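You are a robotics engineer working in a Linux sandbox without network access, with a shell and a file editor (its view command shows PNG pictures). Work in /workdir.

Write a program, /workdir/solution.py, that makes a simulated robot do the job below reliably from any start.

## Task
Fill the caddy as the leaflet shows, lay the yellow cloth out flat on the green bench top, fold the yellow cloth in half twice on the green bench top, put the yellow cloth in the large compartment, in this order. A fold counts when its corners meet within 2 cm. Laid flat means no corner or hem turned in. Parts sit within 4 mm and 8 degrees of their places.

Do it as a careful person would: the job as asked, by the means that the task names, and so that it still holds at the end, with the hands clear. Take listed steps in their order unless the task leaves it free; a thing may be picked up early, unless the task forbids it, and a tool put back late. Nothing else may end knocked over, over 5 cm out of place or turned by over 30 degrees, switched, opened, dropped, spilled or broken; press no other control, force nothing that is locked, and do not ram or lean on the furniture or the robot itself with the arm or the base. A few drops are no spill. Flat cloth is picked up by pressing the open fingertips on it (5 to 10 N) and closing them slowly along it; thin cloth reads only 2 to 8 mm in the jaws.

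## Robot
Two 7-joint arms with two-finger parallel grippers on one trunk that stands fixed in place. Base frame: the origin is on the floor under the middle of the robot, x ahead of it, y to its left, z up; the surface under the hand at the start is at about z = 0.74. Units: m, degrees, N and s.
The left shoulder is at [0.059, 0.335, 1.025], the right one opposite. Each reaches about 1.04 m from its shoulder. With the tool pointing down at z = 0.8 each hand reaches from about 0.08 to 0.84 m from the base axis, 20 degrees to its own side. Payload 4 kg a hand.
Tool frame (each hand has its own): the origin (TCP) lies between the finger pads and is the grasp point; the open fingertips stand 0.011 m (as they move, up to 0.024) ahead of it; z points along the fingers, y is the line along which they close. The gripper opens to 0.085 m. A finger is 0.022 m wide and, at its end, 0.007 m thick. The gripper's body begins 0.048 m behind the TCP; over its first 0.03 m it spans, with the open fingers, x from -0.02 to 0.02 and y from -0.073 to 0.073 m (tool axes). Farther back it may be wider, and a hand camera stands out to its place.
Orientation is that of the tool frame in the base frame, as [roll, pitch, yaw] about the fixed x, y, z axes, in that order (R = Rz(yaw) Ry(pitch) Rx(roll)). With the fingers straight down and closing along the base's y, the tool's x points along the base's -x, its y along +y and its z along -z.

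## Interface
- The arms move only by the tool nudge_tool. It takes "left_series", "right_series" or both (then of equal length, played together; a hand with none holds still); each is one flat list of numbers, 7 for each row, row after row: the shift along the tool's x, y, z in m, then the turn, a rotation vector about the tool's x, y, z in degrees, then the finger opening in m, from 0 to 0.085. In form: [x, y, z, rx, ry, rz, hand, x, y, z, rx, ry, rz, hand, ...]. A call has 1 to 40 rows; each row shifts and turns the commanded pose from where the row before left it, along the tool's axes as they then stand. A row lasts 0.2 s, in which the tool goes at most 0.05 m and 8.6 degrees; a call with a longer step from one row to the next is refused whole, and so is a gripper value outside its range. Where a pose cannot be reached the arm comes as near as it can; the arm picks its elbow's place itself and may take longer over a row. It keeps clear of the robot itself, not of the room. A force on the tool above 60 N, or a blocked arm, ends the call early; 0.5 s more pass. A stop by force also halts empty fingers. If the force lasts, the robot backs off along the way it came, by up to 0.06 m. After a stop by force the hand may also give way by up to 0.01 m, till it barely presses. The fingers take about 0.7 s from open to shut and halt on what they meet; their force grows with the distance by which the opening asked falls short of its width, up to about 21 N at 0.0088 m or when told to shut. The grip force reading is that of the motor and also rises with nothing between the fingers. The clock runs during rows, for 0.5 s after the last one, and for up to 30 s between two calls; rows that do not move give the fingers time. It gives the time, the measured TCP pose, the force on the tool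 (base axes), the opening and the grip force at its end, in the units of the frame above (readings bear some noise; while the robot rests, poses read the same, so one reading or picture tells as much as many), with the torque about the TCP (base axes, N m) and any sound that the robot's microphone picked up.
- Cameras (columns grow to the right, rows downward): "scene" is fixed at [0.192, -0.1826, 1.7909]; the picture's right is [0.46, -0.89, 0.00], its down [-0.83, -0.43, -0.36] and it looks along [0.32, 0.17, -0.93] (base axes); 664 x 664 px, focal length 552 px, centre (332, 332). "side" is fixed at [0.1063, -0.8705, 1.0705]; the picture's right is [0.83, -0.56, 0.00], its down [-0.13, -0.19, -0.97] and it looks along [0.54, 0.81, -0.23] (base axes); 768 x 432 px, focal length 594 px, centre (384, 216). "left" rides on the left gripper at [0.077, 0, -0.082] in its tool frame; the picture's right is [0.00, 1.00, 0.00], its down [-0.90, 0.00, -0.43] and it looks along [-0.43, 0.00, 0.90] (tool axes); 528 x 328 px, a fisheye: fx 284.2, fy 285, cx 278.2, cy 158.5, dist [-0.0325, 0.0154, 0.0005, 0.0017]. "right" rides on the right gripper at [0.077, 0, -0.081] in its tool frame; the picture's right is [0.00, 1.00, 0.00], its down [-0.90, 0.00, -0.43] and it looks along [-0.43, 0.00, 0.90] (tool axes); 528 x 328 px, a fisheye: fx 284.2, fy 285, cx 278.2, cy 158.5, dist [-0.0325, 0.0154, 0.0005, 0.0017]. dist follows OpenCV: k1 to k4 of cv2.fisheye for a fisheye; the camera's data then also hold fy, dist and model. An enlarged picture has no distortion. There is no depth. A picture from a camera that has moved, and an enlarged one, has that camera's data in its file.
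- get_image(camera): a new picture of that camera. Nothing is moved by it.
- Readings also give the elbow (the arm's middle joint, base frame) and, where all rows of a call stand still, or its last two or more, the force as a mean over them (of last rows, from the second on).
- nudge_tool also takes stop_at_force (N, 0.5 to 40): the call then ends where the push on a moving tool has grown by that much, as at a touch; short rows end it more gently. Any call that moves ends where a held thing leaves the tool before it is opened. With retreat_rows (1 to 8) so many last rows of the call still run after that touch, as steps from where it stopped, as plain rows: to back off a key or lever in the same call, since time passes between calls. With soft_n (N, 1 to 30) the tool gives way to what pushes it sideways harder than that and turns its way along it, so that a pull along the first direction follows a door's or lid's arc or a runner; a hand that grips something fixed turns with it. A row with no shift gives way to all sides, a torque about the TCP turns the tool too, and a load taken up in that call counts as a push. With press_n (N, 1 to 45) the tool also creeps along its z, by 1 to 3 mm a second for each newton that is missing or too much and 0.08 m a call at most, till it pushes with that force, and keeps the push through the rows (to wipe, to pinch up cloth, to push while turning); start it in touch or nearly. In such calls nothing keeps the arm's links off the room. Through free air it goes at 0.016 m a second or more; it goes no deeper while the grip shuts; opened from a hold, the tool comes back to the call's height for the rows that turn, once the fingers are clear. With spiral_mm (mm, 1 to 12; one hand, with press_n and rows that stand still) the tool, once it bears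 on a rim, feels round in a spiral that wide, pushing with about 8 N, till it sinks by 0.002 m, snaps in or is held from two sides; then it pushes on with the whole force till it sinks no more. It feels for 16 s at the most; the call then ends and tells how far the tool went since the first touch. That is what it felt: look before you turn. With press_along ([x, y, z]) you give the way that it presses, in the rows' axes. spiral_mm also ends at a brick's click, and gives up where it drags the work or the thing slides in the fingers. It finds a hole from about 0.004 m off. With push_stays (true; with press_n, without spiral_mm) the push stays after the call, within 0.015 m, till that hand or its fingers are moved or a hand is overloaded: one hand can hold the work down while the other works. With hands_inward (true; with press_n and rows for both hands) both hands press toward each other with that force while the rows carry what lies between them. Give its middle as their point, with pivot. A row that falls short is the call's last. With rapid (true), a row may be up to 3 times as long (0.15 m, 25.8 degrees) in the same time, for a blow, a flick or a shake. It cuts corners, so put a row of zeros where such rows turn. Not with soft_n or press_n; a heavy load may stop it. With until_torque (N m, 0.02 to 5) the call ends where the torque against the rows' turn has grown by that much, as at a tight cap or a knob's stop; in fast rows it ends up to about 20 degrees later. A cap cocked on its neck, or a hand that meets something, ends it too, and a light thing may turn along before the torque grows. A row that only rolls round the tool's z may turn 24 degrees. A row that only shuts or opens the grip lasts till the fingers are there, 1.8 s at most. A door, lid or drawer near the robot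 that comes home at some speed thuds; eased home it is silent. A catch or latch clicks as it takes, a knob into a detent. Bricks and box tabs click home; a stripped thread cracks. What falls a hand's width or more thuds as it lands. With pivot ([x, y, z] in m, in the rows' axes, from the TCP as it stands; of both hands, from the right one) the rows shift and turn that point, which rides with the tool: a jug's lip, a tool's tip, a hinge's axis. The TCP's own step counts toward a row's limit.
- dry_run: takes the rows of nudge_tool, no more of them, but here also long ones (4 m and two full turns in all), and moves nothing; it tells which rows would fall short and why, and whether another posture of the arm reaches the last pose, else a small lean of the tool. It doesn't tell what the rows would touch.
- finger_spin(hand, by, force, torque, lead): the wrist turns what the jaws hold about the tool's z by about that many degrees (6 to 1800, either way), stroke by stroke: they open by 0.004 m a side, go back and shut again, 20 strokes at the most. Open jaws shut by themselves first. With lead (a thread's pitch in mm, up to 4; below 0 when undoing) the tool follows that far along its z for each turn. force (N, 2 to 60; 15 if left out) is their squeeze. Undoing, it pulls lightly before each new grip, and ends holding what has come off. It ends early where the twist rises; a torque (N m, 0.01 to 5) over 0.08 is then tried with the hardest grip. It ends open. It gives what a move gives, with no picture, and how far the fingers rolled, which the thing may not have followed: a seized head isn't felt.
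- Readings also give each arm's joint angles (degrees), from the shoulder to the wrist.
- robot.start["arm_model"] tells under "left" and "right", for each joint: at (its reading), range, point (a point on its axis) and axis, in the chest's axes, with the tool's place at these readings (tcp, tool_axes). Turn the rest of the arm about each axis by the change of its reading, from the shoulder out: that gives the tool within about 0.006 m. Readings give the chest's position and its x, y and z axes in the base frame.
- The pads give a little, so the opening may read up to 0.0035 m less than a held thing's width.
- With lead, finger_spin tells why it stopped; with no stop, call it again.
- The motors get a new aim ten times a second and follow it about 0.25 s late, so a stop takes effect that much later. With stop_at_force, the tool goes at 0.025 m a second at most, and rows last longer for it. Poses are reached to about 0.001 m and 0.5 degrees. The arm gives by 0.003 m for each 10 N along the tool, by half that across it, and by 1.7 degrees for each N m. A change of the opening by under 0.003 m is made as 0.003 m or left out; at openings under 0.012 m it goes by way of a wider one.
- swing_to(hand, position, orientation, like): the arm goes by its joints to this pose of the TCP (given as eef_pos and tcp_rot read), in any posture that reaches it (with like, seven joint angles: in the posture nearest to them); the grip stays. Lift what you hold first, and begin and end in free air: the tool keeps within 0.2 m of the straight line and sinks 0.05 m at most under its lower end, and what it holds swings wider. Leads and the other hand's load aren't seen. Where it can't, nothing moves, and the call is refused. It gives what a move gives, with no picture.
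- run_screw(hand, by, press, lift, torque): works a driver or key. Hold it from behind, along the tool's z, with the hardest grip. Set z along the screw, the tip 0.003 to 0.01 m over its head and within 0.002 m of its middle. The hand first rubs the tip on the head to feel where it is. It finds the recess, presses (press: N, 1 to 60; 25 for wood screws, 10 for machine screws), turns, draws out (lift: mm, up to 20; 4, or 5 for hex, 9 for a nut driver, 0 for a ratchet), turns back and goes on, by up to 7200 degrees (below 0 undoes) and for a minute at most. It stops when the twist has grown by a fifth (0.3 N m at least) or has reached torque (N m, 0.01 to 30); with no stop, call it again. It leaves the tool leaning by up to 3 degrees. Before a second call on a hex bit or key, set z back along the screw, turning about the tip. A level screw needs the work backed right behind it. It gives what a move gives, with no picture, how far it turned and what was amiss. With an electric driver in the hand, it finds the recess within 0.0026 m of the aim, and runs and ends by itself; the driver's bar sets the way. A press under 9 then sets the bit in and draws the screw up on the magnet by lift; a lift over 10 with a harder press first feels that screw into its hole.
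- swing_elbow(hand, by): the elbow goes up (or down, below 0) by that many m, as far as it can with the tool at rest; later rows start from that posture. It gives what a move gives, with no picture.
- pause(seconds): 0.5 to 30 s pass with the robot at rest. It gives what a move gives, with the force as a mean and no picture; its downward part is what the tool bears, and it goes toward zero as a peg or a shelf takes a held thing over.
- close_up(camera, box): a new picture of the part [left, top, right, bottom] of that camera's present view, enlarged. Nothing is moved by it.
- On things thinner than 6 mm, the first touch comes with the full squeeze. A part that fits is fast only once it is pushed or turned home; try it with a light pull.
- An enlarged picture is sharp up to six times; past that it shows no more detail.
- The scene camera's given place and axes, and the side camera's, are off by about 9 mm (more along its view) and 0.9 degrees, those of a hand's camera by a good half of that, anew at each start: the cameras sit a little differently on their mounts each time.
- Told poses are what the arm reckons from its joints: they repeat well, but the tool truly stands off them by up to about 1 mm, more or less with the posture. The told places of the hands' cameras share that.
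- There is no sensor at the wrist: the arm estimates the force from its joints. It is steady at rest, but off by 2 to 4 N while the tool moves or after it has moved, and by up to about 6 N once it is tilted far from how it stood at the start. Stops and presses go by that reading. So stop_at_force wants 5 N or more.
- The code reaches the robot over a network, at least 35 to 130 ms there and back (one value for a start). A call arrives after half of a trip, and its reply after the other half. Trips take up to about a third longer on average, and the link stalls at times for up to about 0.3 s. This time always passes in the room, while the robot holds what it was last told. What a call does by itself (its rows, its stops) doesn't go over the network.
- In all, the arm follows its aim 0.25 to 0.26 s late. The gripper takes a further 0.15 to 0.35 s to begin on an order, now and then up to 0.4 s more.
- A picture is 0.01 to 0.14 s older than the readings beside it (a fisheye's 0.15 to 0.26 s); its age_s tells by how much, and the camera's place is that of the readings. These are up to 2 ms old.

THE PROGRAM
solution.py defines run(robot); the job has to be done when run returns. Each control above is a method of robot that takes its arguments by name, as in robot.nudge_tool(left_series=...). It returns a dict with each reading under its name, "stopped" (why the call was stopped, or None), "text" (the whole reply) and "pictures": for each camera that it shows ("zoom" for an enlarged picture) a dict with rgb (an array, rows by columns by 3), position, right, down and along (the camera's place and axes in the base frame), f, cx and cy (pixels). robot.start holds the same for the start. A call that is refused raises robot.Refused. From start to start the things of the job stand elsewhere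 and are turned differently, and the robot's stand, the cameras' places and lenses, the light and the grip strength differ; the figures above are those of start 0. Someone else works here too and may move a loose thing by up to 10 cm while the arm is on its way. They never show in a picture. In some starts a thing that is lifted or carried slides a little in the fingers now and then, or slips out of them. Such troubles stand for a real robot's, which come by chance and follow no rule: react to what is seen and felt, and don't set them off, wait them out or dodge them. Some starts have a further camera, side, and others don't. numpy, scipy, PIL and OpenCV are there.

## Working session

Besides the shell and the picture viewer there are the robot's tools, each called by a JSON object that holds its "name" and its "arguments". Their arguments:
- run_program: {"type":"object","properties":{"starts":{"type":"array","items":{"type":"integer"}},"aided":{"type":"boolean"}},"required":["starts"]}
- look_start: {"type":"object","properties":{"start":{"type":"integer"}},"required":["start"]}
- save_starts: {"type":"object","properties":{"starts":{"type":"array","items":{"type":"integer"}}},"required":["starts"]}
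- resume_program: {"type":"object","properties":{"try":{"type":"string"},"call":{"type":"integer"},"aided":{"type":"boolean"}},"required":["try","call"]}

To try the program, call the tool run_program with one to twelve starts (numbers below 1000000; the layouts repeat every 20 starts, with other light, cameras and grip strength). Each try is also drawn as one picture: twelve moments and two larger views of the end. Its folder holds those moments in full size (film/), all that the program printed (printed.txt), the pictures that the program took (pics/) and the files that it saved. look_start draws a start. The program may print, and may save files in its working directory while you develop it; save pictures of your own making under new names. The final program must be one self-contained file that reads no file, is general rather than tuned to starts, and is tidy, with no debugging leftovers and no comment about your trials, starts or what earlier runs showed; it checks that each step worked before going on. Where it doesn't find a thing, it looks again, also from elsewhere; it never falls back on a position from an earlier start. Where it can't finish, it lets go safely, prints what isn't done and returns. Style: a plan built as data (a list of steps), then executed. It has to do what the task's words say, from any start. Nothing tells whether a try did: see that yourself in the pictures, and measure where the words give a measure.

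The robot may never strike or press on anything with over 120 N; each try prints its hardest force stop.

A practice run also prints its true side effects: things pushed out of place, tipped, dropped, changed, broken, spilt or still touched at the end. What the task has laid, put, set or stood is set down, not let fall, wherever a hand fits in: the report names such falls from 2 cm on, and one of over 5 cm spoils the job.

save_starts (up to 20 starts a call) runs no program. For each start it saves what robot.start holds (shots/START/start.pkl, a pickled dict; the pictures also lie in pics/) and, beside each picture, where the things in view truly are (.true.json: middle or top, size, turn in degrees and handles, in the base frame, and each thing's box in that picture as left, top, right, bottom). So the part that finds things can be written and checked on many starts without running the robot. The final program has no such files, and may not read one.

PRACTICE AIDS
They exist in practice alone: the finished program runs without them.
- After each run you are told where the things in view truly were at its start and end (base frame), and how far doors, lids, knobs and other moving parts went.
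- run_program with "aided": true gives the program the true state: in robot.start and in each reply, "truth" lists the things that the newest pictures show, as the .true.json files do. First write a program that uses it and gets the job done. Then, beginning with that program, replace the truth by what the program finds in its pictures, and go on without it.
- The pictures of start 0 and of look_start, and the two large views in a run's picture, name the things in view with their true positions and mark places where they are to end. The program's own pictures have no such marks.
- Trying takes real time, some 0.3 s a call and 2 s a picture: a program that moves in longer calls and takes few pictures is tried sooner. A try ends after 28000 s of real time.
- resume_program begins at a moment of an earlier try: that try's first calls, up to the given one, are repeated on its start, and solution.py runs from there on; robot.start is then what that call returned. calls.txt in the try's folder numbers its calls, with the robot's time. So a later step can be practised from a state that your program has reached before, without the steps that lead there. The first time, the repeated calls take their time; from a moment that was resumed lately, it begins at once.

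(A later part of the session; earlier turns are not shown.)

```bash
cd /workdir/dev; wc -l src/*.py; cat build.sh; cat src/00*.py src/10_motion.py
```

```text
   452 src/10_motion.py
    81 src/20_camera.py
   201 src/30_sight.py
   255 src/40_things.py
   115 src/50_workplace.py
   308 src/60_filling.py
   121 src/70_sheet.py
   221 src/75_holds.py
   387 src/80_cloth.py
    71 src/90_plan.py
  2212 total
#!/bin/bash
# usage: build.sh [experiment.py]  -> /workdir/solution.py
cd /workdir/dev
first=1; : > lib.py
for f in src/*.py; do [ $first = 1 ] || printf '\n\n' >> lib.py; first=0; cat $f >> lib.py; done
if [ -n "$1" ]; then cat lib.py dbg.py $@ > ../solution.py; else cp lib.py ../solution.py; fi
python3 -c "import ast;ast.parse(open('/workdir/solution.py').read())"
"""Fill a shoe care caddy, then spread, fold and stow its cloth, with two arms."""
import itertools
from dataclasses import dataclass, field, replace
from functools import cached_property
from typing import Callable

import cv2
import numpy as np
from scipy import ndimage
from scipy.optimize import least_squares, minimize
from scipy.spatial import cKDTree
from scipy.spatial.transform import Rotation

SIDES = ("left", "right")
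UP = np.array([0.0, 0.0, 1.0])
BENCH = 0.74
WIDE_OPEN = 0.085


class Trouble(Exception):
    """A step cannot go on as planned."""


class Mishap(Exception):
    """Something went amiss that a fresh look and another go can mend."""


# ---------------------------------------------------------------- geometry

def unit(vector):
    vector = np.asarray(vector, float)
    return vector / (np.linalg.norm(vector, axis=-1, keepdims=True) + 1e-12)


def length(vector):
    return np.linalg.norm(vector, axis=-1)


def wrap(angle, period=360.0):
    return (angle + period / 2) % period - period / 2


def bearing(vector):
    return float(np.degrees(np.arctan2(vector[1], vector[0])))


def toward(angle):
    return np.array([np.cos(np.radians(angle)), np.sin(np.radians(angle))])


def across(vector):
    """The vector turned a quarter turn to the left."""
    vector = np.asarray(vector)
    return np.stack([-vector[..., 1], vector[..., 0]], -1)


def cross2(a, b):
    return a[..., 0] * b[..., 1] - a[..., 1] * b[..., 0]


def at_height(points, z):
    points = np.asarray(points, float)[..., :2]
    return np.concatenate([points, np.broadcast_to(z, points.shape[:-1])[..., None]], -1)


def spin(angle):
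    c, s = toward(angle)
    return np.array([[c, -s, 0.0], [s, c, 0.0], [0.0, 0.0, 1.0]])


def turn_matrix(rotvec):
    return cv2.Rodrigues(np.asarray(rotvec, float))[0]


def turn_vector(matrix):
    return Rotation.from_matrix(matrix).as_rotvec()


def block(xs, ys, zs):
    """The corners of a box."""
    return np.array(list(itertools.product(xs, ys, zs)))


@dataclass(frozen=True)
class Spot:
    """A place and a turn on the level."""
    xy: np.ndarray
    yaw: float = 0.0

    def place(self, points):
        points = np.asarray(points, float)
        size = points.shape[-1]
        return points @ spin(self.yaw)[:size, :size].T + at_height(self.xy, 0.0)[:size]

    def local(self, points):
        return (np.asarray(points)[..., :2] - self.xy) @ spin(self.yaw)[:2, :2]

    def gap(self, points, size):
        """How far points lie outside a rectangle of this size that stands here."""
        over = np.abs(self.local(points)) - np.asarray(size[:2]) / 2
        return length(np.maximum(over, 0.0)) + np.minimum(over.max(-1), 0.0)


FINGERS_DOWN = np.diag([-1.0, 1.0, -1.0])


@dataclass(frozen=True)
class Pose:
    """A tool pose: the hand's camera looks along `heading`; `lean` tips the tool about the base's x and y."""
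    pos: np.ndarray
    heading: float = 0.0
    lean: np.ndarray = field(default_factory=lambda: np.zeros(2))

    @property
    def axes(self):
        return turn_matrix(np.radians([*self.lean, 0.0])) @ spin(self.heading) @ FINGERS_DOWN

    @staticmethod
    def from_axes(pos, axes):
        pivot = np.cross(-UP, axes[:, 2])
        lean = unit(pivot) * np.arctan2(length(pivot), -axes[2, 2])
        upright = turn_matrix(-lean) @ axes
        return Pose(np.array(pos, float), bearing(-upright[:, 0]), np.degrees(lean[:2]))

    def shifted(self, shift):
        return replace(self, pos=self.pos + shift)

    def at(self, z):
        return replace(self, pos=at_height(self.pos, z))

    def blend(self, other, share):
        return Pose(self.pos + share * (other.pos - self.pos),
                    self.heading + share * (other.heading - self.heading),
                    self.lean + share * (other.lean - self.lean))


def lean_toward(direction, angle):
    """The lean that swings the fingertips toward a level direction."""
    return -across(unit(np.asarray(direction)[:2])) * angle


def fingertip(opening):
    """How far the fingertips stand ahead of the TCP."""
    return np.sqrt(0.0605 ** 2 - (opening / 2 - 0.0052) ** 2) - 0.0367


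# Balls (x, y, z, radius in the tool frame) that stand for the fingers, the gripper, its camera and the wrist.
HAND_BALLS = np.array([(0, 0.025, 0, 0.025), (0, -0.025, 0, 0.025), (0, 0.04, -0.05, 0.035), (0, -0.04, -0.05, 0.035),
                       (0, 0, -0.11, 0.05), (0.077, 0, -0.095, 0.035), (0, 0, -0.22, 0.09)])


def with_tips_at(point, heading, lean=np.zeros(2), opening=0.0):
    """The pose that has the point midway between the fingertips."""
    pose = Pose(np.asarray(point, float), heading, lean)
    return pose.shifted(-fingertip(opening) * pose.axes[:, 2])


# ---------------------------------------------------------------- arms

class Arm:
    """One arm's kinematics, its commanded pose and its latest readings."""

    ELBOW_CHOICES = (-30, -10, -50, 10, -70, 30)

    def __init__(self, side, start):
        self.side = side
        self.sign = 1.0 if side == "left" else -1.0
        model = start["arm_model"][side]
        chest, origin = np.array(start["chest axes"]).T, np.array(start["chest position"])
        self.reference = np.radians(model["at"])
        self.limits = np.radians(model["range"])
        self.points = np.array(model["point"]) @ chest.T + origin
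        self.pivots = unit(np.array(model["axis"]) @ chest.T)
        self.tcp = chest @ model["tcp"] + origin
        self.tool = Rotation.from_matrix(chest @ np.array(model["tool_axes"]).T).as_matrix()
        tip, self.straight_axes, joints, _ = self.forward(np.zeros(7))
        self.shoulder = at_height(joints[0], joints[1][2])
        self.links = np.diff([joints[1][2], joints[3][2], joints[5][2], tip[2]])
        self.room = lambda pose: 1.0
        self.take_readings(start)
        self.aim = self.pose
        self.opening = min(self.width, WIDE_OPEN)

    def take_readings(self, reply):
        axes = Rotation.from_euler("xyz", reply[f"{self.side}_tcp_rot"], degrees=True).as_matrix()
        self.pose = Pose.from_axes(reply[f"{self.side}_eef_pos"], axes)
        self.joints = np.radians(reply[f"{self.side}_joint angles"])
        self.width = reply[f"{self.side}_grip_width"]
        self.force = np.array(reply.get(f"{self.side}_mean force", reply[f"{self.side}_contact_force"]))

    def forward(self, joints):
        turn, shift, points, pivots = np.eye(3), np.zeros(3), [], []
        for angle, point, pivot in zip(joints - self.reference, self.points, self.pivots):
            points.append(turn @ point + shift)
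            pivots.append(turn @ pivot)
            step = turn_matrix(pivot * angle)
            shift = shift + turn @ (point - step @ point)
            turn = turn @ step
        return turn @ self.tcp + shift, turn @ self.tool, np.array(points), np.array(pivots)

    def settle(self, joints, pose):
        """The nearest joint angles that give the pose, or None."""
        goal = pose.axes
        for _ in range(12):
            tip, axes, points, pivots = self.forward(joints)
            error = np.concatenate([pose.pos - tip, 0.3 * cv2.Rodrigues(goal @ axes.T)[0].ravel()])
            if length(error) < 3e-4:
                return joints
            jacobian = np.vstack([np.cross(pivots, tip - points).T, 0.3 * pivots.T])
            step = jacobian.T @ np.linalg.solve(jacobian @ jacobian.T + 1e-5 * np.eye(6), error)
            joints = joints + step * min(1.0, 0.4 / np.abs(step).max())
        return None

    def margin(self, joints):
        """Degrees left to the nearest joint limit."""
        return float(np.degrees(np.minimum(joints - self.limits[:, 0], self.limits[:, 1] - joints).min()))

    def posture_with(self, pose, elbow):
        """Joint angles for a pose with the third joint at about `elbow` degrees, or None."""
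        upper, fore, hand = self.links
        reach = pose.pos - hand * pose.axes[:, 2] - self.shoulder
        bend = (reach @ reach - upper ** 2 - fore ** 2) / (2 * upper * fore)
        if abs(bend) > 0.995:
            return None
        q3, q4 = np.radians(elbow), np.arccos(bend)
        out, aside, along = fore * np.sin(q4) * np.cos(q3), fore * np.sin(q4) * np.sin(q3), upper + fore * bend
        if abs(reach[2]) > np.hypot(out, along):
            return None
        q2 = np.arccos(reach[2] / np.hypot(out, along)) - np.arctan2(out, along)
        ahead = out * np.cos(q2) + along * np.sin(q2)
        q1 = np.arctan2(aside, ahead) - self.sign * np.arctan2(reach[1], reach[0])
        joints = np.array([q1, q2, q3, q4, 0.0, 0.0, 0.0])
        wrist = self.straight_axes @ self.forward(joints)[1].T @ pose.axes @ self.straight_axes.T
        joints[4:] = (self.sign * np.arctan2(wrist[1, 2], wrist[0, 2]), np.arccos(np.clip(wrist[2, 2], -1, 1)),
                      self.sign * np.arctan2(wrist[2, 1], -wrist[2, 0]))
        return self.settle(joints, pose)

    def posture(self, pose, margin=8.0):
        """Comfortable joint angles for a pose that is clear of the room, or None."""
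        if self.room(pose) < 0.004:
            return None
        for elbow in self.ELBOW_CHOICES:
            joints = self.posture_with(pose, elbow)
            if joints is not None and self.margin(joints) >= margin:
                return joints
        return None

    def follow(self, joints, poses, margin=3.0):
        """The joint angles after running through the poses, or None where a joint runs out."""
        for pose in poses:
            joints = self.settle(joints, pose)
            if joints is None or self.margin(joints) < margin:
                return None
        return joints

    def wind(self, joints, start, goal, short=False):
        """The goal with its heading unwrapped for a straight move from start, and the joints there."""
        least = wrap(goal.heading - start.heading)
        for change in (least,) if short else (least, least - np.copysign(360.0, least)):
            end = replace(goal, heading=start.heading + change)
            count = 1 + int(max(length(end.pos - start.pos) / 0.08, abs(change) / 30,
                                length(end.lean - start.lean) / 20))
            poses = [start.blend(end, (k + 1) / count) for k in range(count)]
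            reached = self.follow(joints, poses, min(3.0, self.margin(joints)))
            if reached is not None and min(map(self.room, poses)) > min(0.0, self.room(start) - 0.002):
                return end, reached
        return None, None

    def run_through(self, route):
        """The joint angles after going along these straight legs from where the arm is, or None."""
        pose, joints = self.aim, self.joints
        for goal in route:
            pose, joints = self.wind(joints, pose, goal)
            if pose is None:
                return None
        return joints

    def can_run(self, route):
        return self.run_through(route) is not None

    def arrival(self, goal, height, otherwise):
        """The joint angles with which the arm would get to a goal by one of its routes."""
        return next((joints for route in self.routes(goal, height) if (joints := self.run_through(route)) is not None),
                    otherwise)

    @property
    def strained(self):
        """Whether the elbow or the wrist has wandered far from its comfortable posture."""
        return abs(np.degrees(self.joints[2]) - self.ELBOW_CHOICES[0]) > 38 or abs(np.degrees(self.joints[4])) > 100

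    def spare_reach(self, wrists):
        """How far places of the wrist lie within its reach."""
        distance = length(wrists - self.shoulder)
        return np.minimum(self.links[:2].sum() - distance, distance - 0.29)

    def around(self, azimuth, radius, z):
        return at_height(self.shoulder[:2] + radius * toward(azimuth), z)

    def raised(self, pose, height):
        """The pose at this height or more, drawn toward the middle of the arm's range as far as its reach needs."""
        pose = pose.at(max(pose.pos[2], height))
        middle = Pose(self.around(bearing(pose.pos - self.shoulder), 0.5, pose.pos[2]), pose.heading)
        options = (pose.blend(middle, share) for share in (0.0, 0.1, 0.2, 0.4, 0.7))
        return next((option for option in options if self.posture(option) is not None), middle)

    def routes(self, goal, height):
        """Ways to a goal that cross over at this height or more, the plainest first."""
        start = self.aim
        up, over = self.raised(start, height), self.raised(goal, height)
        yield [up, over, goal]
        azimuth = np.mean([bearing(pose.pos - self.shoulder) for pose in (start, goal)])
        middle = self.around(azimuth, 0.5, max(height, min(up.pos[2], over.pos[2])))
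        for heading in (start.heading, goal.heading, self.sign * 140):
            yield [up, Pose(middle, heading), over, goal]
        for share in (0.5, 0.0):
            yield [replace(up, lean=up.lean * share), Pose(middle, self.sign * 140), over, goal]


def eased(count):
    """Shares of a move after each of its rows, starting and ending gently."""
    ramp = np.arange(1, count + 1)
    speed = np.minimum(np.minimum(ramp, ramp[::-1]) / 2.5, 1.0)
    return np.cumsum(speed) / speed.sum()


def rows_needed(start, goal, speed):
    steps = max(length(goal.pos - start.pos) / (0.2 * speed),
                (abs(goal.heading - start.heading) + length(goal.lean - start.lean)) / 8.0)
    return next(n for n in itertools.count(max(1, int(steps))) if np.diff(eased(n), prepend=0).max() * steps <= 1)


def let_slip(stopped):
    """Whether a move was stopped because something left the fingers."""
    return bool(stopped) and "left the tool" in stopped


class Rig:
    """The robot's controls, in base-frame poses."""

    def __init__(self, robot):
        self.robot = robot
        self.arms = {side: Arm(side, robot.start) for side in SIDES}
        self.left, self.right = self.arms["left"], self.arms["right"]

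    def other(self, arm):
        return self.right if arm is self.left else self.left

    def call(self, control, **arguments):
        try:
            reply = getattr(self.robot, control)(**arguments)
        except self.robot.Refused as refusal:
            for arm in self.arms.values():
                arm.aim = arm.pose
            raise Mishap(f"a move was refused ({refusal})") from refusal
        for arm in self.arms.values():
            arm.take_readings(reply)
        return reply

    def rest(self, seconds=0.5):
        self.call("pause", seconds=seconds)

    def play(self, tracks, **options):
        """Runs {arm: [(pose, opening), ...]} row by row; returns why it stopped, or None."""
        total = len(next(iter(tracks.values())))
        size = int(np.ceil(total / np.ceil(total / 40)))
        for first in range(0, total, size):
            series = {}
            for arm, track in tracks.items():
                rows = []
                for pose, opening in track[first:first + size]:
                    axes = arm.aim.axes
                    rows += [*(axes.T @ (pose.pos - arm.aim.pos)), *np.degrees(turn_vector(axes.T @ pose.axes)),
                             min(max(opening, 0.0), WIDE_OPEN)]
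                    arm.aim, arm.opening = pose, opening
                series[f"{arm.side}_series"] = [round(float(value), 6) for value in rows]
            stopped = self.call("nudge_tool", **series, **options)["stopped"]
            for arm in tracks:
                off = np.degrees(length(turn_vector(arm.aim.axes.T @ arm.pose.axes)))
                if stopped or "press_n" in options or length(arm.aim.pos - arm.pose.pos) > 0.008 or off > 3:
                    arm.aim = arm.pose
            if stopped:
                return stopped
        return None

    def move(self, routes, speed=0.2, openings=None, still=0, short=False, **options):
        """Moves {arm: [poses]} along straight legs, the arms in step; returns why it stopped, or None.

        Unless `short`, a hand turns the long way round where its wrist needs that.
        """
        openings = {arm: (openings or {}).get(arm, arm.opening) for arm in routes}
        tracks = {arm: [] for arm in routes}
        last = {arm: (arm.aim, arm.joints) for arm in routes}
        for goals in zip(*routes.values()):
            legs = {}
            for arm, goal in zip(routes, goals):
                start, joints = last[arm]
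                last[arm] = arm.wind(joints, start, goal, short)
                if last[arm][0] is None:
                    log('  unreachable?',arm.side,goal.pos,round(goal.heading),goal.lean.round())
                    last[arm] = replace(goal, heading=start.heading + wrap(goal.heading - start.heading)), joints
                legs[arm] = (start, last[arm][0])
            count = max(rows_needed(start, goal, speed) for start, goal in legs.values())
            for arm, (start, goal) in legs.items():
                tracks[arm] += [(start.blend(goal, share), openings[arm]) for share in eased(count)]
        for track in tracks.values():
            track += track[-1:] * still
        return self.play(tracks, **options)

    def go(self, arm, *poses, opening=None, **options):
        return self.move({arm: poses}, openings=None if opening is None else {arm: opening}, **options)

    def grip(self, openings, rows=1):
        """Changes the openings {arm: opening} in so many rows, with the tools at rest."""
        self.play({arm: [(arm.aim, value) for value in np.linspace(arm.opening, opening, rows + 1)[1:]]
                   for arm, opening in openings.items()})

    def feel(self, arm, goal, expected):
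        """Moves toward a goal till the tool touches; a touch above the height expected is felt for once more."""
        for _ in range(2):
            touched = self.go(arm, goal, speed=0.03, stop_at_force=7)
            if not touched or arm.pose.pos[2] < expected + 0.002:
                break
        return bool(touched)

    def bear_down(self, arm, poses, newtons):
        """Runs through poses, one a row, while pressing straight down."""
        down = [float(value) for value in -arm.aim.axes[2]]
        self.play({arm: [(pose, arm.opening) for pose in poses]}, press_n=newtons, press_along=down)

    def swing(self, arm, pose, joints):
        """Goes by the joints to a pose, in the posture given."""
        angles = Rotation.from_matrix(pose.axes).as_euler("xyz", degrees=True)
        reply = self.call("swing_to", hand=arm.side, position=[float(v) for v in pose.pos],
                          orientation=[float(v) for v in angles], like=[float(v) for v in np.degrees(joints)])
        arm.aim = arm.pose if reply["stopped"] or length(arm.pose.pos - pose.pos) > 0.008 else pose
        return reply["stopped"]

    def travel(self, arm, goal, height, **options):
        """Rises to a height, crosses over and comes down to the goal."""
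        route = next(filter(arm.can_run, arm.routes(goal, height)), None)
        if route is None:
            raise Mishap(f"the {arm.side} arm finds no way to {np.round(goal.pos, 3)}")
        return self.go(arm, *route, **options)

    def trim(self, arm, goal):
        """Takes out what the measured pose is off from the goal."""
        for _ in range(3):
            shift, turn = goal.pos - arm.pose.pos, goal.axes @ arm.pose.axes.T
            if length(shift) < 4e-4 and length(turn_vector(turn)) < np.radians(0.15):
                break
            aim = Pose.from_axes(arm.aim.pos + 0.8 * shift, turn_matrix(0.8 * turn_vector(turn)) @ arm.aim.axes)
            self.play({arm: [(aim, arm.opening)] * 2})cat: 'src/00*.py': No such file or directory
```

```bash
cd /workdir/dev; cat src/20_camera.py src/30_sight.py src/50_workplace.py
```

```text
# ---------------------------------------------------------------- cameras

class View:
    """A picture with its camera; `mount` corrects the told pose (shift and turn, in the camera's axes)."""

    def __init__(self, picture, mount=np.zeros(6)):
        self.picture = picture
        self.rgb = picture["rgb"]
        told = np.array([picture["right"], picture["down"], picture["along"]]).T
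        left, _, right = np.linalg.svd(told)
        self.told_axes, self.told_origin = left @ right, np.array(picture["position"], float)
        self.focal = np.array([picture["f"], picture.get("fy", picture["f"])])
        self.centre = np.array([picture["cx"], picture["cy"]]) - 0.5
        self.fisheye = picture.get("dist") if picture.get("model") == "fisheye" else None
        self.remount(mount)

    def remount(self, mount):
        self.origin = self.told_origin + self.told_axes @ mount[:3]
        self.axes = self.told_axes @ turn_matrix(mount[3:])
        return self

    def _stretch(self, angle):
        return 1 + sum(k * angle ** (2 * n + 2) for n, k in enumerate(self.fisheye))

    def project(self, points):
        local = (np.asarray(points) - self.origin) @ self.axes
        flat = local[..., :2] / np.maximum(local[..., 2:], 1e-3)
        if self.fisheye is not None:
            radius = length(flat)[..., None] + 1e-9
            angle = np.arctan(radius)
            flat = flat * angle * self._stretch(angle) / radius
        return flat * self.focal + self.centre

    def rays(self, pixels):
        flat = (np.asarray(pixels, float) - self.centre) / self.focal
        if self.fisheye is not None:
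            radius = length(flat)[..., None] + 1e-9
            angle = radius
            for _ in range(5):
                angle = radius / self._stretch(angle)
            flat = flat * np.tan(angle) / radius
        return at_height(flat, 1.0) @ self.axes.T

    def on_level(self, pixels, z):
        rays = self.rays(pixels)
        return self.origin + rays * (z - self.origin[2]) / np.minimum(rays[..., 2:], -1e-3)

    def contains(self, pixels, border=3):
        size = np.array(self.rgb.shape[1::-1])
        return np.all((pixels >= border) & (pixels <= size - 1 - border), axis=-1)


def sample(image, pixels):
    """Bilinear samples of an image at (column, row) positions."""
    flat = np.asarray(pixels, np.float32).reshape(-1, 2)
    padded = np.resize(flat, (-(-len(flat) // 512), 512, 2))
    values = cv2.remap(image, padded, None, cv2.INTER_LINEAR, borderMode=cv2.BORDER_CONSTANT)
    return values.reshape(-1, *image.shape[2:])[:len(flat)].reshape(np.shape(pixels)[:-1] + image.shape[2:])


def snap_to_edges(view, image, points, tangents, inward, reach):
    """Finds, near each model point, the step up of `image` toward `inward`.

    Returns the pixels found, the picture's normals there and the steepness of each step.
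    """
    pixels = view.project(points)
    along = unit(view.project(points + 1e-3 * tangents) - pixels)
    normals = across(along)
    normals *= np.sign(np.sum(normals * (view.project(points + 1e-3 * inward) - pixels), -1))[:, None]
    offsets = np.arange(-np.ceil(reach) - 2, np.ceil(reach) + 2.1, 0.5)
    grid = pixels[:, None] + offsets[:, None] * normals[:, None]
    profiles = np.mean([sample(image, grid + slide * along[:, None]) for slide in (-2, -1, 0, 1, 2)], axis=0)
    slope = ndimage.gaussian_filter1d(profiles, 1.3, axis=1, order=1, mode="nearest")
    peaks = (slope >= np.roll(slope, 1, 1)) & (slope >= np.roll(slope, -1, 1)) & (np.abs(offsets) <= reach)
    best = np.argmax(np.where(peaks, slope, 0) * np.exp(-0.5 * (offsets / reach) ** 2), axis=1)
    best = np.clip(best, 1, len(offsets) - 2)
    rows = np.arange(len(points))
    before, top, after = (slope[rows, best + k] for k in (-1, 0, 1))
    fine = np.clip(0.25 * (before - after) / np.minimum(before - 2 * top + after, -1e-9), -0.5, 0.5)
    seen = peaks[rows, best] & view.contains(grid[:, 0]) & view.contains(grid[:, -1])
    return pixels + (offsets[best] + fine)[:, None] * normals, normals, np.where(seen, 2 * top, 0.0)
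def align(pairings, guess, moved, reach, stiffness=0.0):
    """Refines parameters so that model edges fall on the edges found.

    `pairings` holds (view, model points, pixels, normals, weights); `moved(x, view, points)` projects the model.
    Returns the parameters and how far each edge point is still off.
    """
    def misses(x):
        return np.concatenate([np.sum((moved(x, view, points) - pixels) * normals, -1) * weights
                               for view, points, pixels, normals, weights in pairings])

    result = least_squares(lambda x: np.concatenate([misses(x), (x - guess) * np.maximum(stiffness, 1e-3)]), guess,
                           loss="cauchy", f_scale=max(0.4, reach / 6), x_scale=0.01, max_nfev=15)
    return result.x, np.abs(misses(result.x))


CAMERA_PLACE = np.array([0.077, 0.0, -0.081])
CAMERA_AXES = {"right": [0.0, 1.0, 0.0], "down": [-0.9028, 0.0, -0.4301], "along": [-0.4301, 0.0, 0.9028]}
MIDDLE_BOX = (130, 0, 426, 296)
FINGER_BOXES = {-1: (70, 180, 218, 328), 1: (338, 180, 486, 328)}
# Edges of the wide open finger pad on the tool's +y side: two ends in mm, the brighter side, samples.
PAD_EDGES = (
    ((10.89, 44.40, -24.32), (11.07, 44.31, 5.68), (0, 1, 0), 16),
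    ((10.89, 49.54, -24.32), (11.01, 49.44, -4.32), (0, -1, 0), 10),
    ((10.88, 45.20, -25.88), (10.88, 48.20, -25.88), (0, 0, 1), 6),
    ((-11.11, 42.80, -24.18), (-10.94, 42.79, 4.82), (0, -1, 0), 16),
    ((-5.90, 42.50, 10.79), (6.10, 42.49, 10.71), (0, -1, 0), 8),
)


def edge_model(edges):
    """Points, tangents and brighter sides along straight edges that are given in mm."""
    rows = [(point / 1000, unit(np.subtract(end, start)), bright)
            for start, end, bright, count in edges for point in np.linspace(start, end, count)]
    return np.array(rows).transpose(1, 0, 2)


def find_mount(pictures):
    """How a hand camera sits on its mount, from pictures [(side of the finger, picture)] of its own pads."""
    shots = []
    for side, picture in pictures:
        view = View({**picture, **CAMERA_AXES, "position": CAMERA_PLACE})
        shots.append((view, 16 * np.sqrt(view.rgb.astype(np.float32).mean(-1)), edge_model(PAD_EDGES) * [1, side, 1]))
    shifts = block(*(np.arange(-span, span, step) for span, step in ((0.012, 8e-4), (0.012, 8e-4), (0.022, 0.002))))
    scores = 0.0
    for view, image, (points, tangents, bright) in shots:
        soft, pixels = cv2.GaussianBlur(image, (0, 0), 2.5), view.project(points)
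        normals = across(unit(view.project(points + 1e-3 * tangents) - pixels))
        normals *= 4 * np.sign(np.sum(normals * (view.project(points + 1e-3 * bright) - pixels), -1))[:, None]
        moved = view.project(points - (shifts @ view.axes.T)[:, None])
        scores = scores + np.clip(sample(soft, moved + normals) - sample(soft, moved - normals), -25, 25).sum(1)
    mount = np.concatenate([shifts[np.argmax(scores)], np.zeros(3)])
    for reach in (10, 6, 3, 2):
        pairings = []
        for view, image, model in shots:
            pixels, normals, steps = snap_to_edges(view.remount(mount), image, *model, reach)
            pairings.append((view, model[0], pixels, normals, steps > 2))
        mount, _ = align(pairings, mount, lambda x, view, points: view.remount(x).project(points), reach, 20.0)
    return mount


def hand_blocks(opening):
    """Convex lumps, in the tool frame, that cover the fingers and the gripper's body."""
    half, tip = opening / 2, fingertip(opening)
    yield block((-0.032, 0.032), (-0.04, 0.04), (-0.075, -0.067))
    for mirror in ([1, 1, 1], [1, -1, 1]):
        pad = block((-0.012, 0.012), (half - 0.001, half + 0.008), (tip - 0.04, tip + 0.001))
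        back = block((-0.012, 0.012), (half, half + 0.016), (tip - 0.045, tip - 0.009))
        knuckle = block((-0.015, 0.015), (half - 0.002, half + 0.034), (tip - 0.06, tip - 0.038))
        root = block((-0.02, 0.02), (0.002, 0.05), (-0.07,))
        yield from (np.vstack([pad, back]) * mirror, np.vstack([knuckle, root]) * mirror)


class HandView(View):
    """A hand camera's view: `tint` has its colours as shares of the bench's green, `clear` is 0 on the hand."""

    def __init__(self, picture, mount, green, pose, lumps):
        super().__init__({**picture, "position": pose.pos + pose.axes @ CAMERA_PLACE}, mount)
        self.tint = (self.rgb + np.float32(4)) / green
        self.clear = np.ones(self.rgb.shape[:2], np.float32)
        for lump in lumps:
            outline = cv2.convexHull(np.int32(np.round(self.project(pose.pos + lump @ pose.axes.T))))
            cv2.fillConvexPoly(self.clear, outline, 0.0)

    def sees(self, points):
        pixels, ahead = self.project(points), unit(points - self.origin) @ self.axes[:, 2]
        return self.contains(pixels) & (sample(self.clear, pixels) > 0.99) & (ahead > 0.3)

    def redness(self, green_weight):
        return self.tint[..., 0] - green_weight * self.tint[..., 1]

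    def green_at(self, points):
        tint = sample(self.tint, self.project(points))
        return tint[..., 0] < 1.16 * tint[..., 1]


class Eye:
    """A hand's camera."""

    def __init__(self, rig, arm):
        self.robot, self.arm = rig.robot, arm
        self.mount, self.green = np.zeros(6), None

    def picture(self, box=None):
        if box is None:
            return self.robot.get_image(camera=self.arm.side)["pictures"][self.arm.side]
        return self.robot.close_up(camera=self.arm.side, box=[float(v) for v in box])["pictures"]["zoom"]

    def finger_pictures(self):
        return [(side, self.picture(box)) for side, box in FINGER_BOXES.items()]

    def calibrate(self, finger_pictures, bench_pictures):
        self.mount = find_mount(finger_pictures)
        colours = np.concatenate([cv2.blur(picture["rgb"], (3, 3)).reshape(-1, 3) for picture in bench_pictures])
        green = (colours[:, 1] > 1.1 * colours[:, 0]) & (colours[:, 1] > 1.05 * colours[:, 2]) & (colours[:, 1] > 40)
        if green.mean() < 0.03:
            raise Trouble("the green bench top is not in sight")
        self.green = np.median(colours[green], axis=0).astype(np.float32) + 4

    def view(self, picture, pose, opening, held=()):
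        return HandView(picture, self.mount, self.green, pose, [*hand_blocks(opening), *held])

    def look(self, box=MIDDLE_BOX, held=()):
        return self.view(self.picture(box), self.arm.pose, self.arm.width, held)


def viewing_pose(target, distance, heading, pitch=0.0):
    """The pose in which the hand's camera has the target in the middle of the free part of its picture."""
    pose = Pose(np.zeros(3), heading, lean_toward(toward(heading), pitch))
    return pose.shifted(target - pose.axes @ (distance * unit([-0.3, 0.0, 0.95]) + CAMERA_PLACE))


class Chart:
    """Views laid onto a level plane, each cell from the view that shows it best; columns run along x.

    `red` and `blue` are log ratios to green and `light` is the log brightness; all are zero on the bare bench.
    """

    def __init__(self, views, z, centre, reach, cell):
        self.cell, self.corner = cell, np.asarray(centre)[:2] - reach
        columns, rows = np.int32(np.broadcast_to(reach, 2) * 2 / cell) + 1
        self.points = self.corner + cell * np.dstack(np.meshgrid(np.arange(columns), np.arange(rows)))
        self.tint = np.ones((rows, columns, 3), np.float32)
        best, points = np.zeros((rows, columns)), at_height(self.points, z)
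        for view in views:
            merit = unit(view.origin - points)[..., 2] * view.sees(points) * view.focal[0] ** 0.1
            soft = cv2.GaussianBlur(view.tint, (0, 0), max(0.5, 0.4 * cell * view.focal[0] / (view.origin[2] - z)))
            self.tint[merit > best] = sample(soft, view.project(points))[merit > best]
            best = np.maximum(best, merit)
        self.seen = best > 0
        self.red, self.blue, self.light = self.tones(0.7)

    def tones(self, blur):
        red, green, blue = np.log(cv2.GaussianBlur(self.tint, (0, 0), blur) + 1e-3).transpose(2, 0, 1)
        return red - green, blue - green, green

    def cells(self, points):
        return (np.asarray(points)[..., :2] - self.corner) / self.cell

    def read(self, layer, points):
        return sample(np.float32(layer), self.cells(points))

    def outlines(self, mask):
        """The outlines of a mask's patches in base coordinates, the largest first."""
        found, _ = cv2.findContours(np.uint8(mask), cv2.RETR_EXTERNAL, cv2.CHAIN_APPROX_NONE)
        return [self.corner + self.cell * line[:, 0] for line in sorted(found, key=cv2.contourArea, reverse=True)]

    def filled(self, outline):
        return cv2.fillPoly(np.zeros(self.seen.shape, np.uint8), [np.int32(np.round(self.cells(outline)))], 1) > 0

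    def gaps(self, mask):
        """The distance from each cell to the mask, below zero inside it."""
        outside, inside = (cv2.distanceTransform(np.uint8(part), cv2.DIST_L2, 5) for part in (~mask, mask))
        return np.clip(outside - inside, -2000, 2000) * self.cell

    def opened(self, mask, width):
        size = int(width / self.cell) | 1
        disc = cv2.getStructuringElement(cv2.MORPH_ELLIPSE, (size, size))
        return cv2.morphologyEx(np.uint8(mask), cv2.MORPH_OPEN, disc) > 0

    def best_fit(self, inside, around, size, margin, step):
        """The score and Spot of the rectangle with the most `inside` evidence in it and `around` evidence about it."""
        half = int((np.hypot(*size[:2]) / 2 + margin[1]) / self.cell) + 1
        offsets = self.cell * np.dstack(np.meshgrid(*[np.arange(-half, half + 1)] * 2))
        best = (-np.inf, None)
        for yaw in np.arange(0, 180, step):
            gap = Spot(np.zeros(2), yaw).gap(offsets, size)
            zones = ((inside, gap < 0), (around, (gap > margin[0]) & (gap < margin[1])))
            score = sum(cv2.filter2D(np.float32(evidence), -1, np.float32(zone / zone.sum()),
                                     borderType=cv2.BORDER_CONSTANT) for evidence, zone in zones)
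            peak = np.unravel_index(np.argmax(score), score.shape)
            if score[peak] > best[0]:
                best = (float(score[peak]), Spot(self.points[peak], float(yaw)))
        return best


def hull(points):
    return cv2.convexHull(np.float32(points))[:, 0].astype(float)


def area(outline):
    return cv2.contourArea(np.float32(outline))
# ---------------------------------------------------------------- the arms at the bench

CRUISE = BENCH + 0.13


class Workplace:
    """The arms, their cameras and what these have shown of the bench."""

    def __init__(self, robot):
        self.rig = Rig(robot)
        self.arms = list(self.rig.arms.values())
        self.eyes = {arm: Eye(self.rig, arm) for arm in self.arms}
        self.bench = None

    @staticmethod
    def stations(arm, shift=(0.0, 0.0)):
        """Poses from which an arm sees its half of the bench, the inner one first."""
        targets = [at_height(np.add((0.5, arm.sign * y), shift), BENCH) for y in (0.16, 0.5)]
        return [viewing_pose(target, 0.47, arm.sign * 90, -16) for target in targets]

    def reach(self, arm, pose, **options):
        """Takes an empty hand to a pose, by the joints where rows cannot get it there."""
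        for _ in range(2):
            if any(map(arm.can_run, arm.routes(pose, CRUISE))):
                stopped = self.rig.travel(arm, pose, CRUISE, **options)
            elif (joints := arm.posture(pose, 3)) is None:
                raise Mishap(f"the {arm.side} arm does not reach {np.round(pose.pos, 3)}")
            else:
                self.rig.go(arm, arm.raised(arm.aim, CRUISE), **options)
                stopped = self.rig.swing(arm, pose, joints)
            if not stopped and length(arm.pose.pos - pose.pos) < 0.01:
                return
            if stopped and not let_slip(stopped):
                break
        raise Mishap(f"the {arm.side} hand did not get to {np.round(pose.pos, 3)}")

    def park(self, arm):
        """Takes a hand out of the way and eases its arm's posture."""
        home = Pose(arm.around(arm.sign * 47, 0.40, 1.02), arm.sign * 110)
        if length(arm.aim.pos - home.pos) > 0.02:
            self.reach(arm, home, speed=0.24)
        if arm.strained:
            log('  relax',arm.side,np.degrees(arm.joints).round())
            self.rig.swing(arm, home, arm.posture(home))

    def retire(self):
        """Parks both arms; one that the other holds up goes after it."""
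        for arm in self.arms + self.arms:
            try:
                self.park(arm)
            except Mishap as mishap:
                print(f"parking: {mishap}")
                log('MISHAP parking',mishap)

    def get_ready(self):
        """Brings the arms into a known posture, calibrates their cameras and finds everything on the bench."""
        views = []
        for arm in self.arms:
            outer = self.stations(arm)[1]
            self.rig.swing(arm, outer, arm.posture(outer))
        for arm, eye in self.eyes.items():
            shots, fingers = [], []
            for pose in self.stations(arm):
                self.reach(arm, pose, opening=WIDE_OPEN, still=3)
                shots.append((eye.picture(), arm.pose, arm.width))
                fingers += eye.finger_pictures()
            eye.calibrate(fingers, [shot[0] for shot in shots])
            views += [eye.view(*shot) for shot in shots]
        self.bench = Bench(views)
        for arm in self.arms:
            arm.room = self.bench.hand_room

    def survey(self, parts, shift=(0.0, 0.0)):
        """Looks over the whole bench again."""
        views = []
        for arm, eye in self.eyes.items():
            self.park(self.rig.other(arm))
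            for pose in self.stations(arm, shift):
                self.reach(arm, pose, opening=WIDE_OPEN, still=3, speed=0.24)
                views.append(eye.look(None))
        self.bench.update(views, parts)
        return views

    def sight_caddy(self):
        """Measures anew where the caddy stands; returns a view of it."""
        caddy = self.bench.caddy
        arm = self.rig.left if caddy.xy[1] > 0.0 else self.rig.right
        for _ in range(2):
            view = self.look_at(arm, at_height(self.bench.caddy.xy, CADDY_TOP), 0.4, caddy.yaw, None)
            found = fit_caddy([view], self.bench.caddy)
            log('caddy',found and offc(found))
            if found is not None:
                self.bench.caddy = found
                break
            self.survey([])
        return view

    def viewpoint(self, arm, target, distance, heading):
        """A pose from which an arm sees a target from above, with about this heading, or None."""
        options = itertools.product((0, 30, -30, 60, -60, 90, -90, 135, -135, 180), (0, -15, 12, 24, 36))
        for turn, pitch in sorted(options, key=lambda option: abs(option[0]) / 6 + abs(option[1] + 5)):
            pose = viewing_pose(target, distance, heading + turn, pitch)
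            if arm.posture(pose, 10) is not None:
                return pose
        return None

    def look_at(self, arm, target, distance, heading, box=MIDDLE_BOX):
        pose = self.viewpoint(arm, target, distance, heading)
        if pose is None:
            raise Trouble(f"the {arm.side} hand cannot get a view of {np.round(target, 2)}")
        self.park(self.rig.other(arm))
        if arm.strained:
            self.park(arm)
        self.reach(arm, pose, opening=WIDE_OPEN, still=3, speed=0.24)
        return self.eyes[arm].look(box)
```

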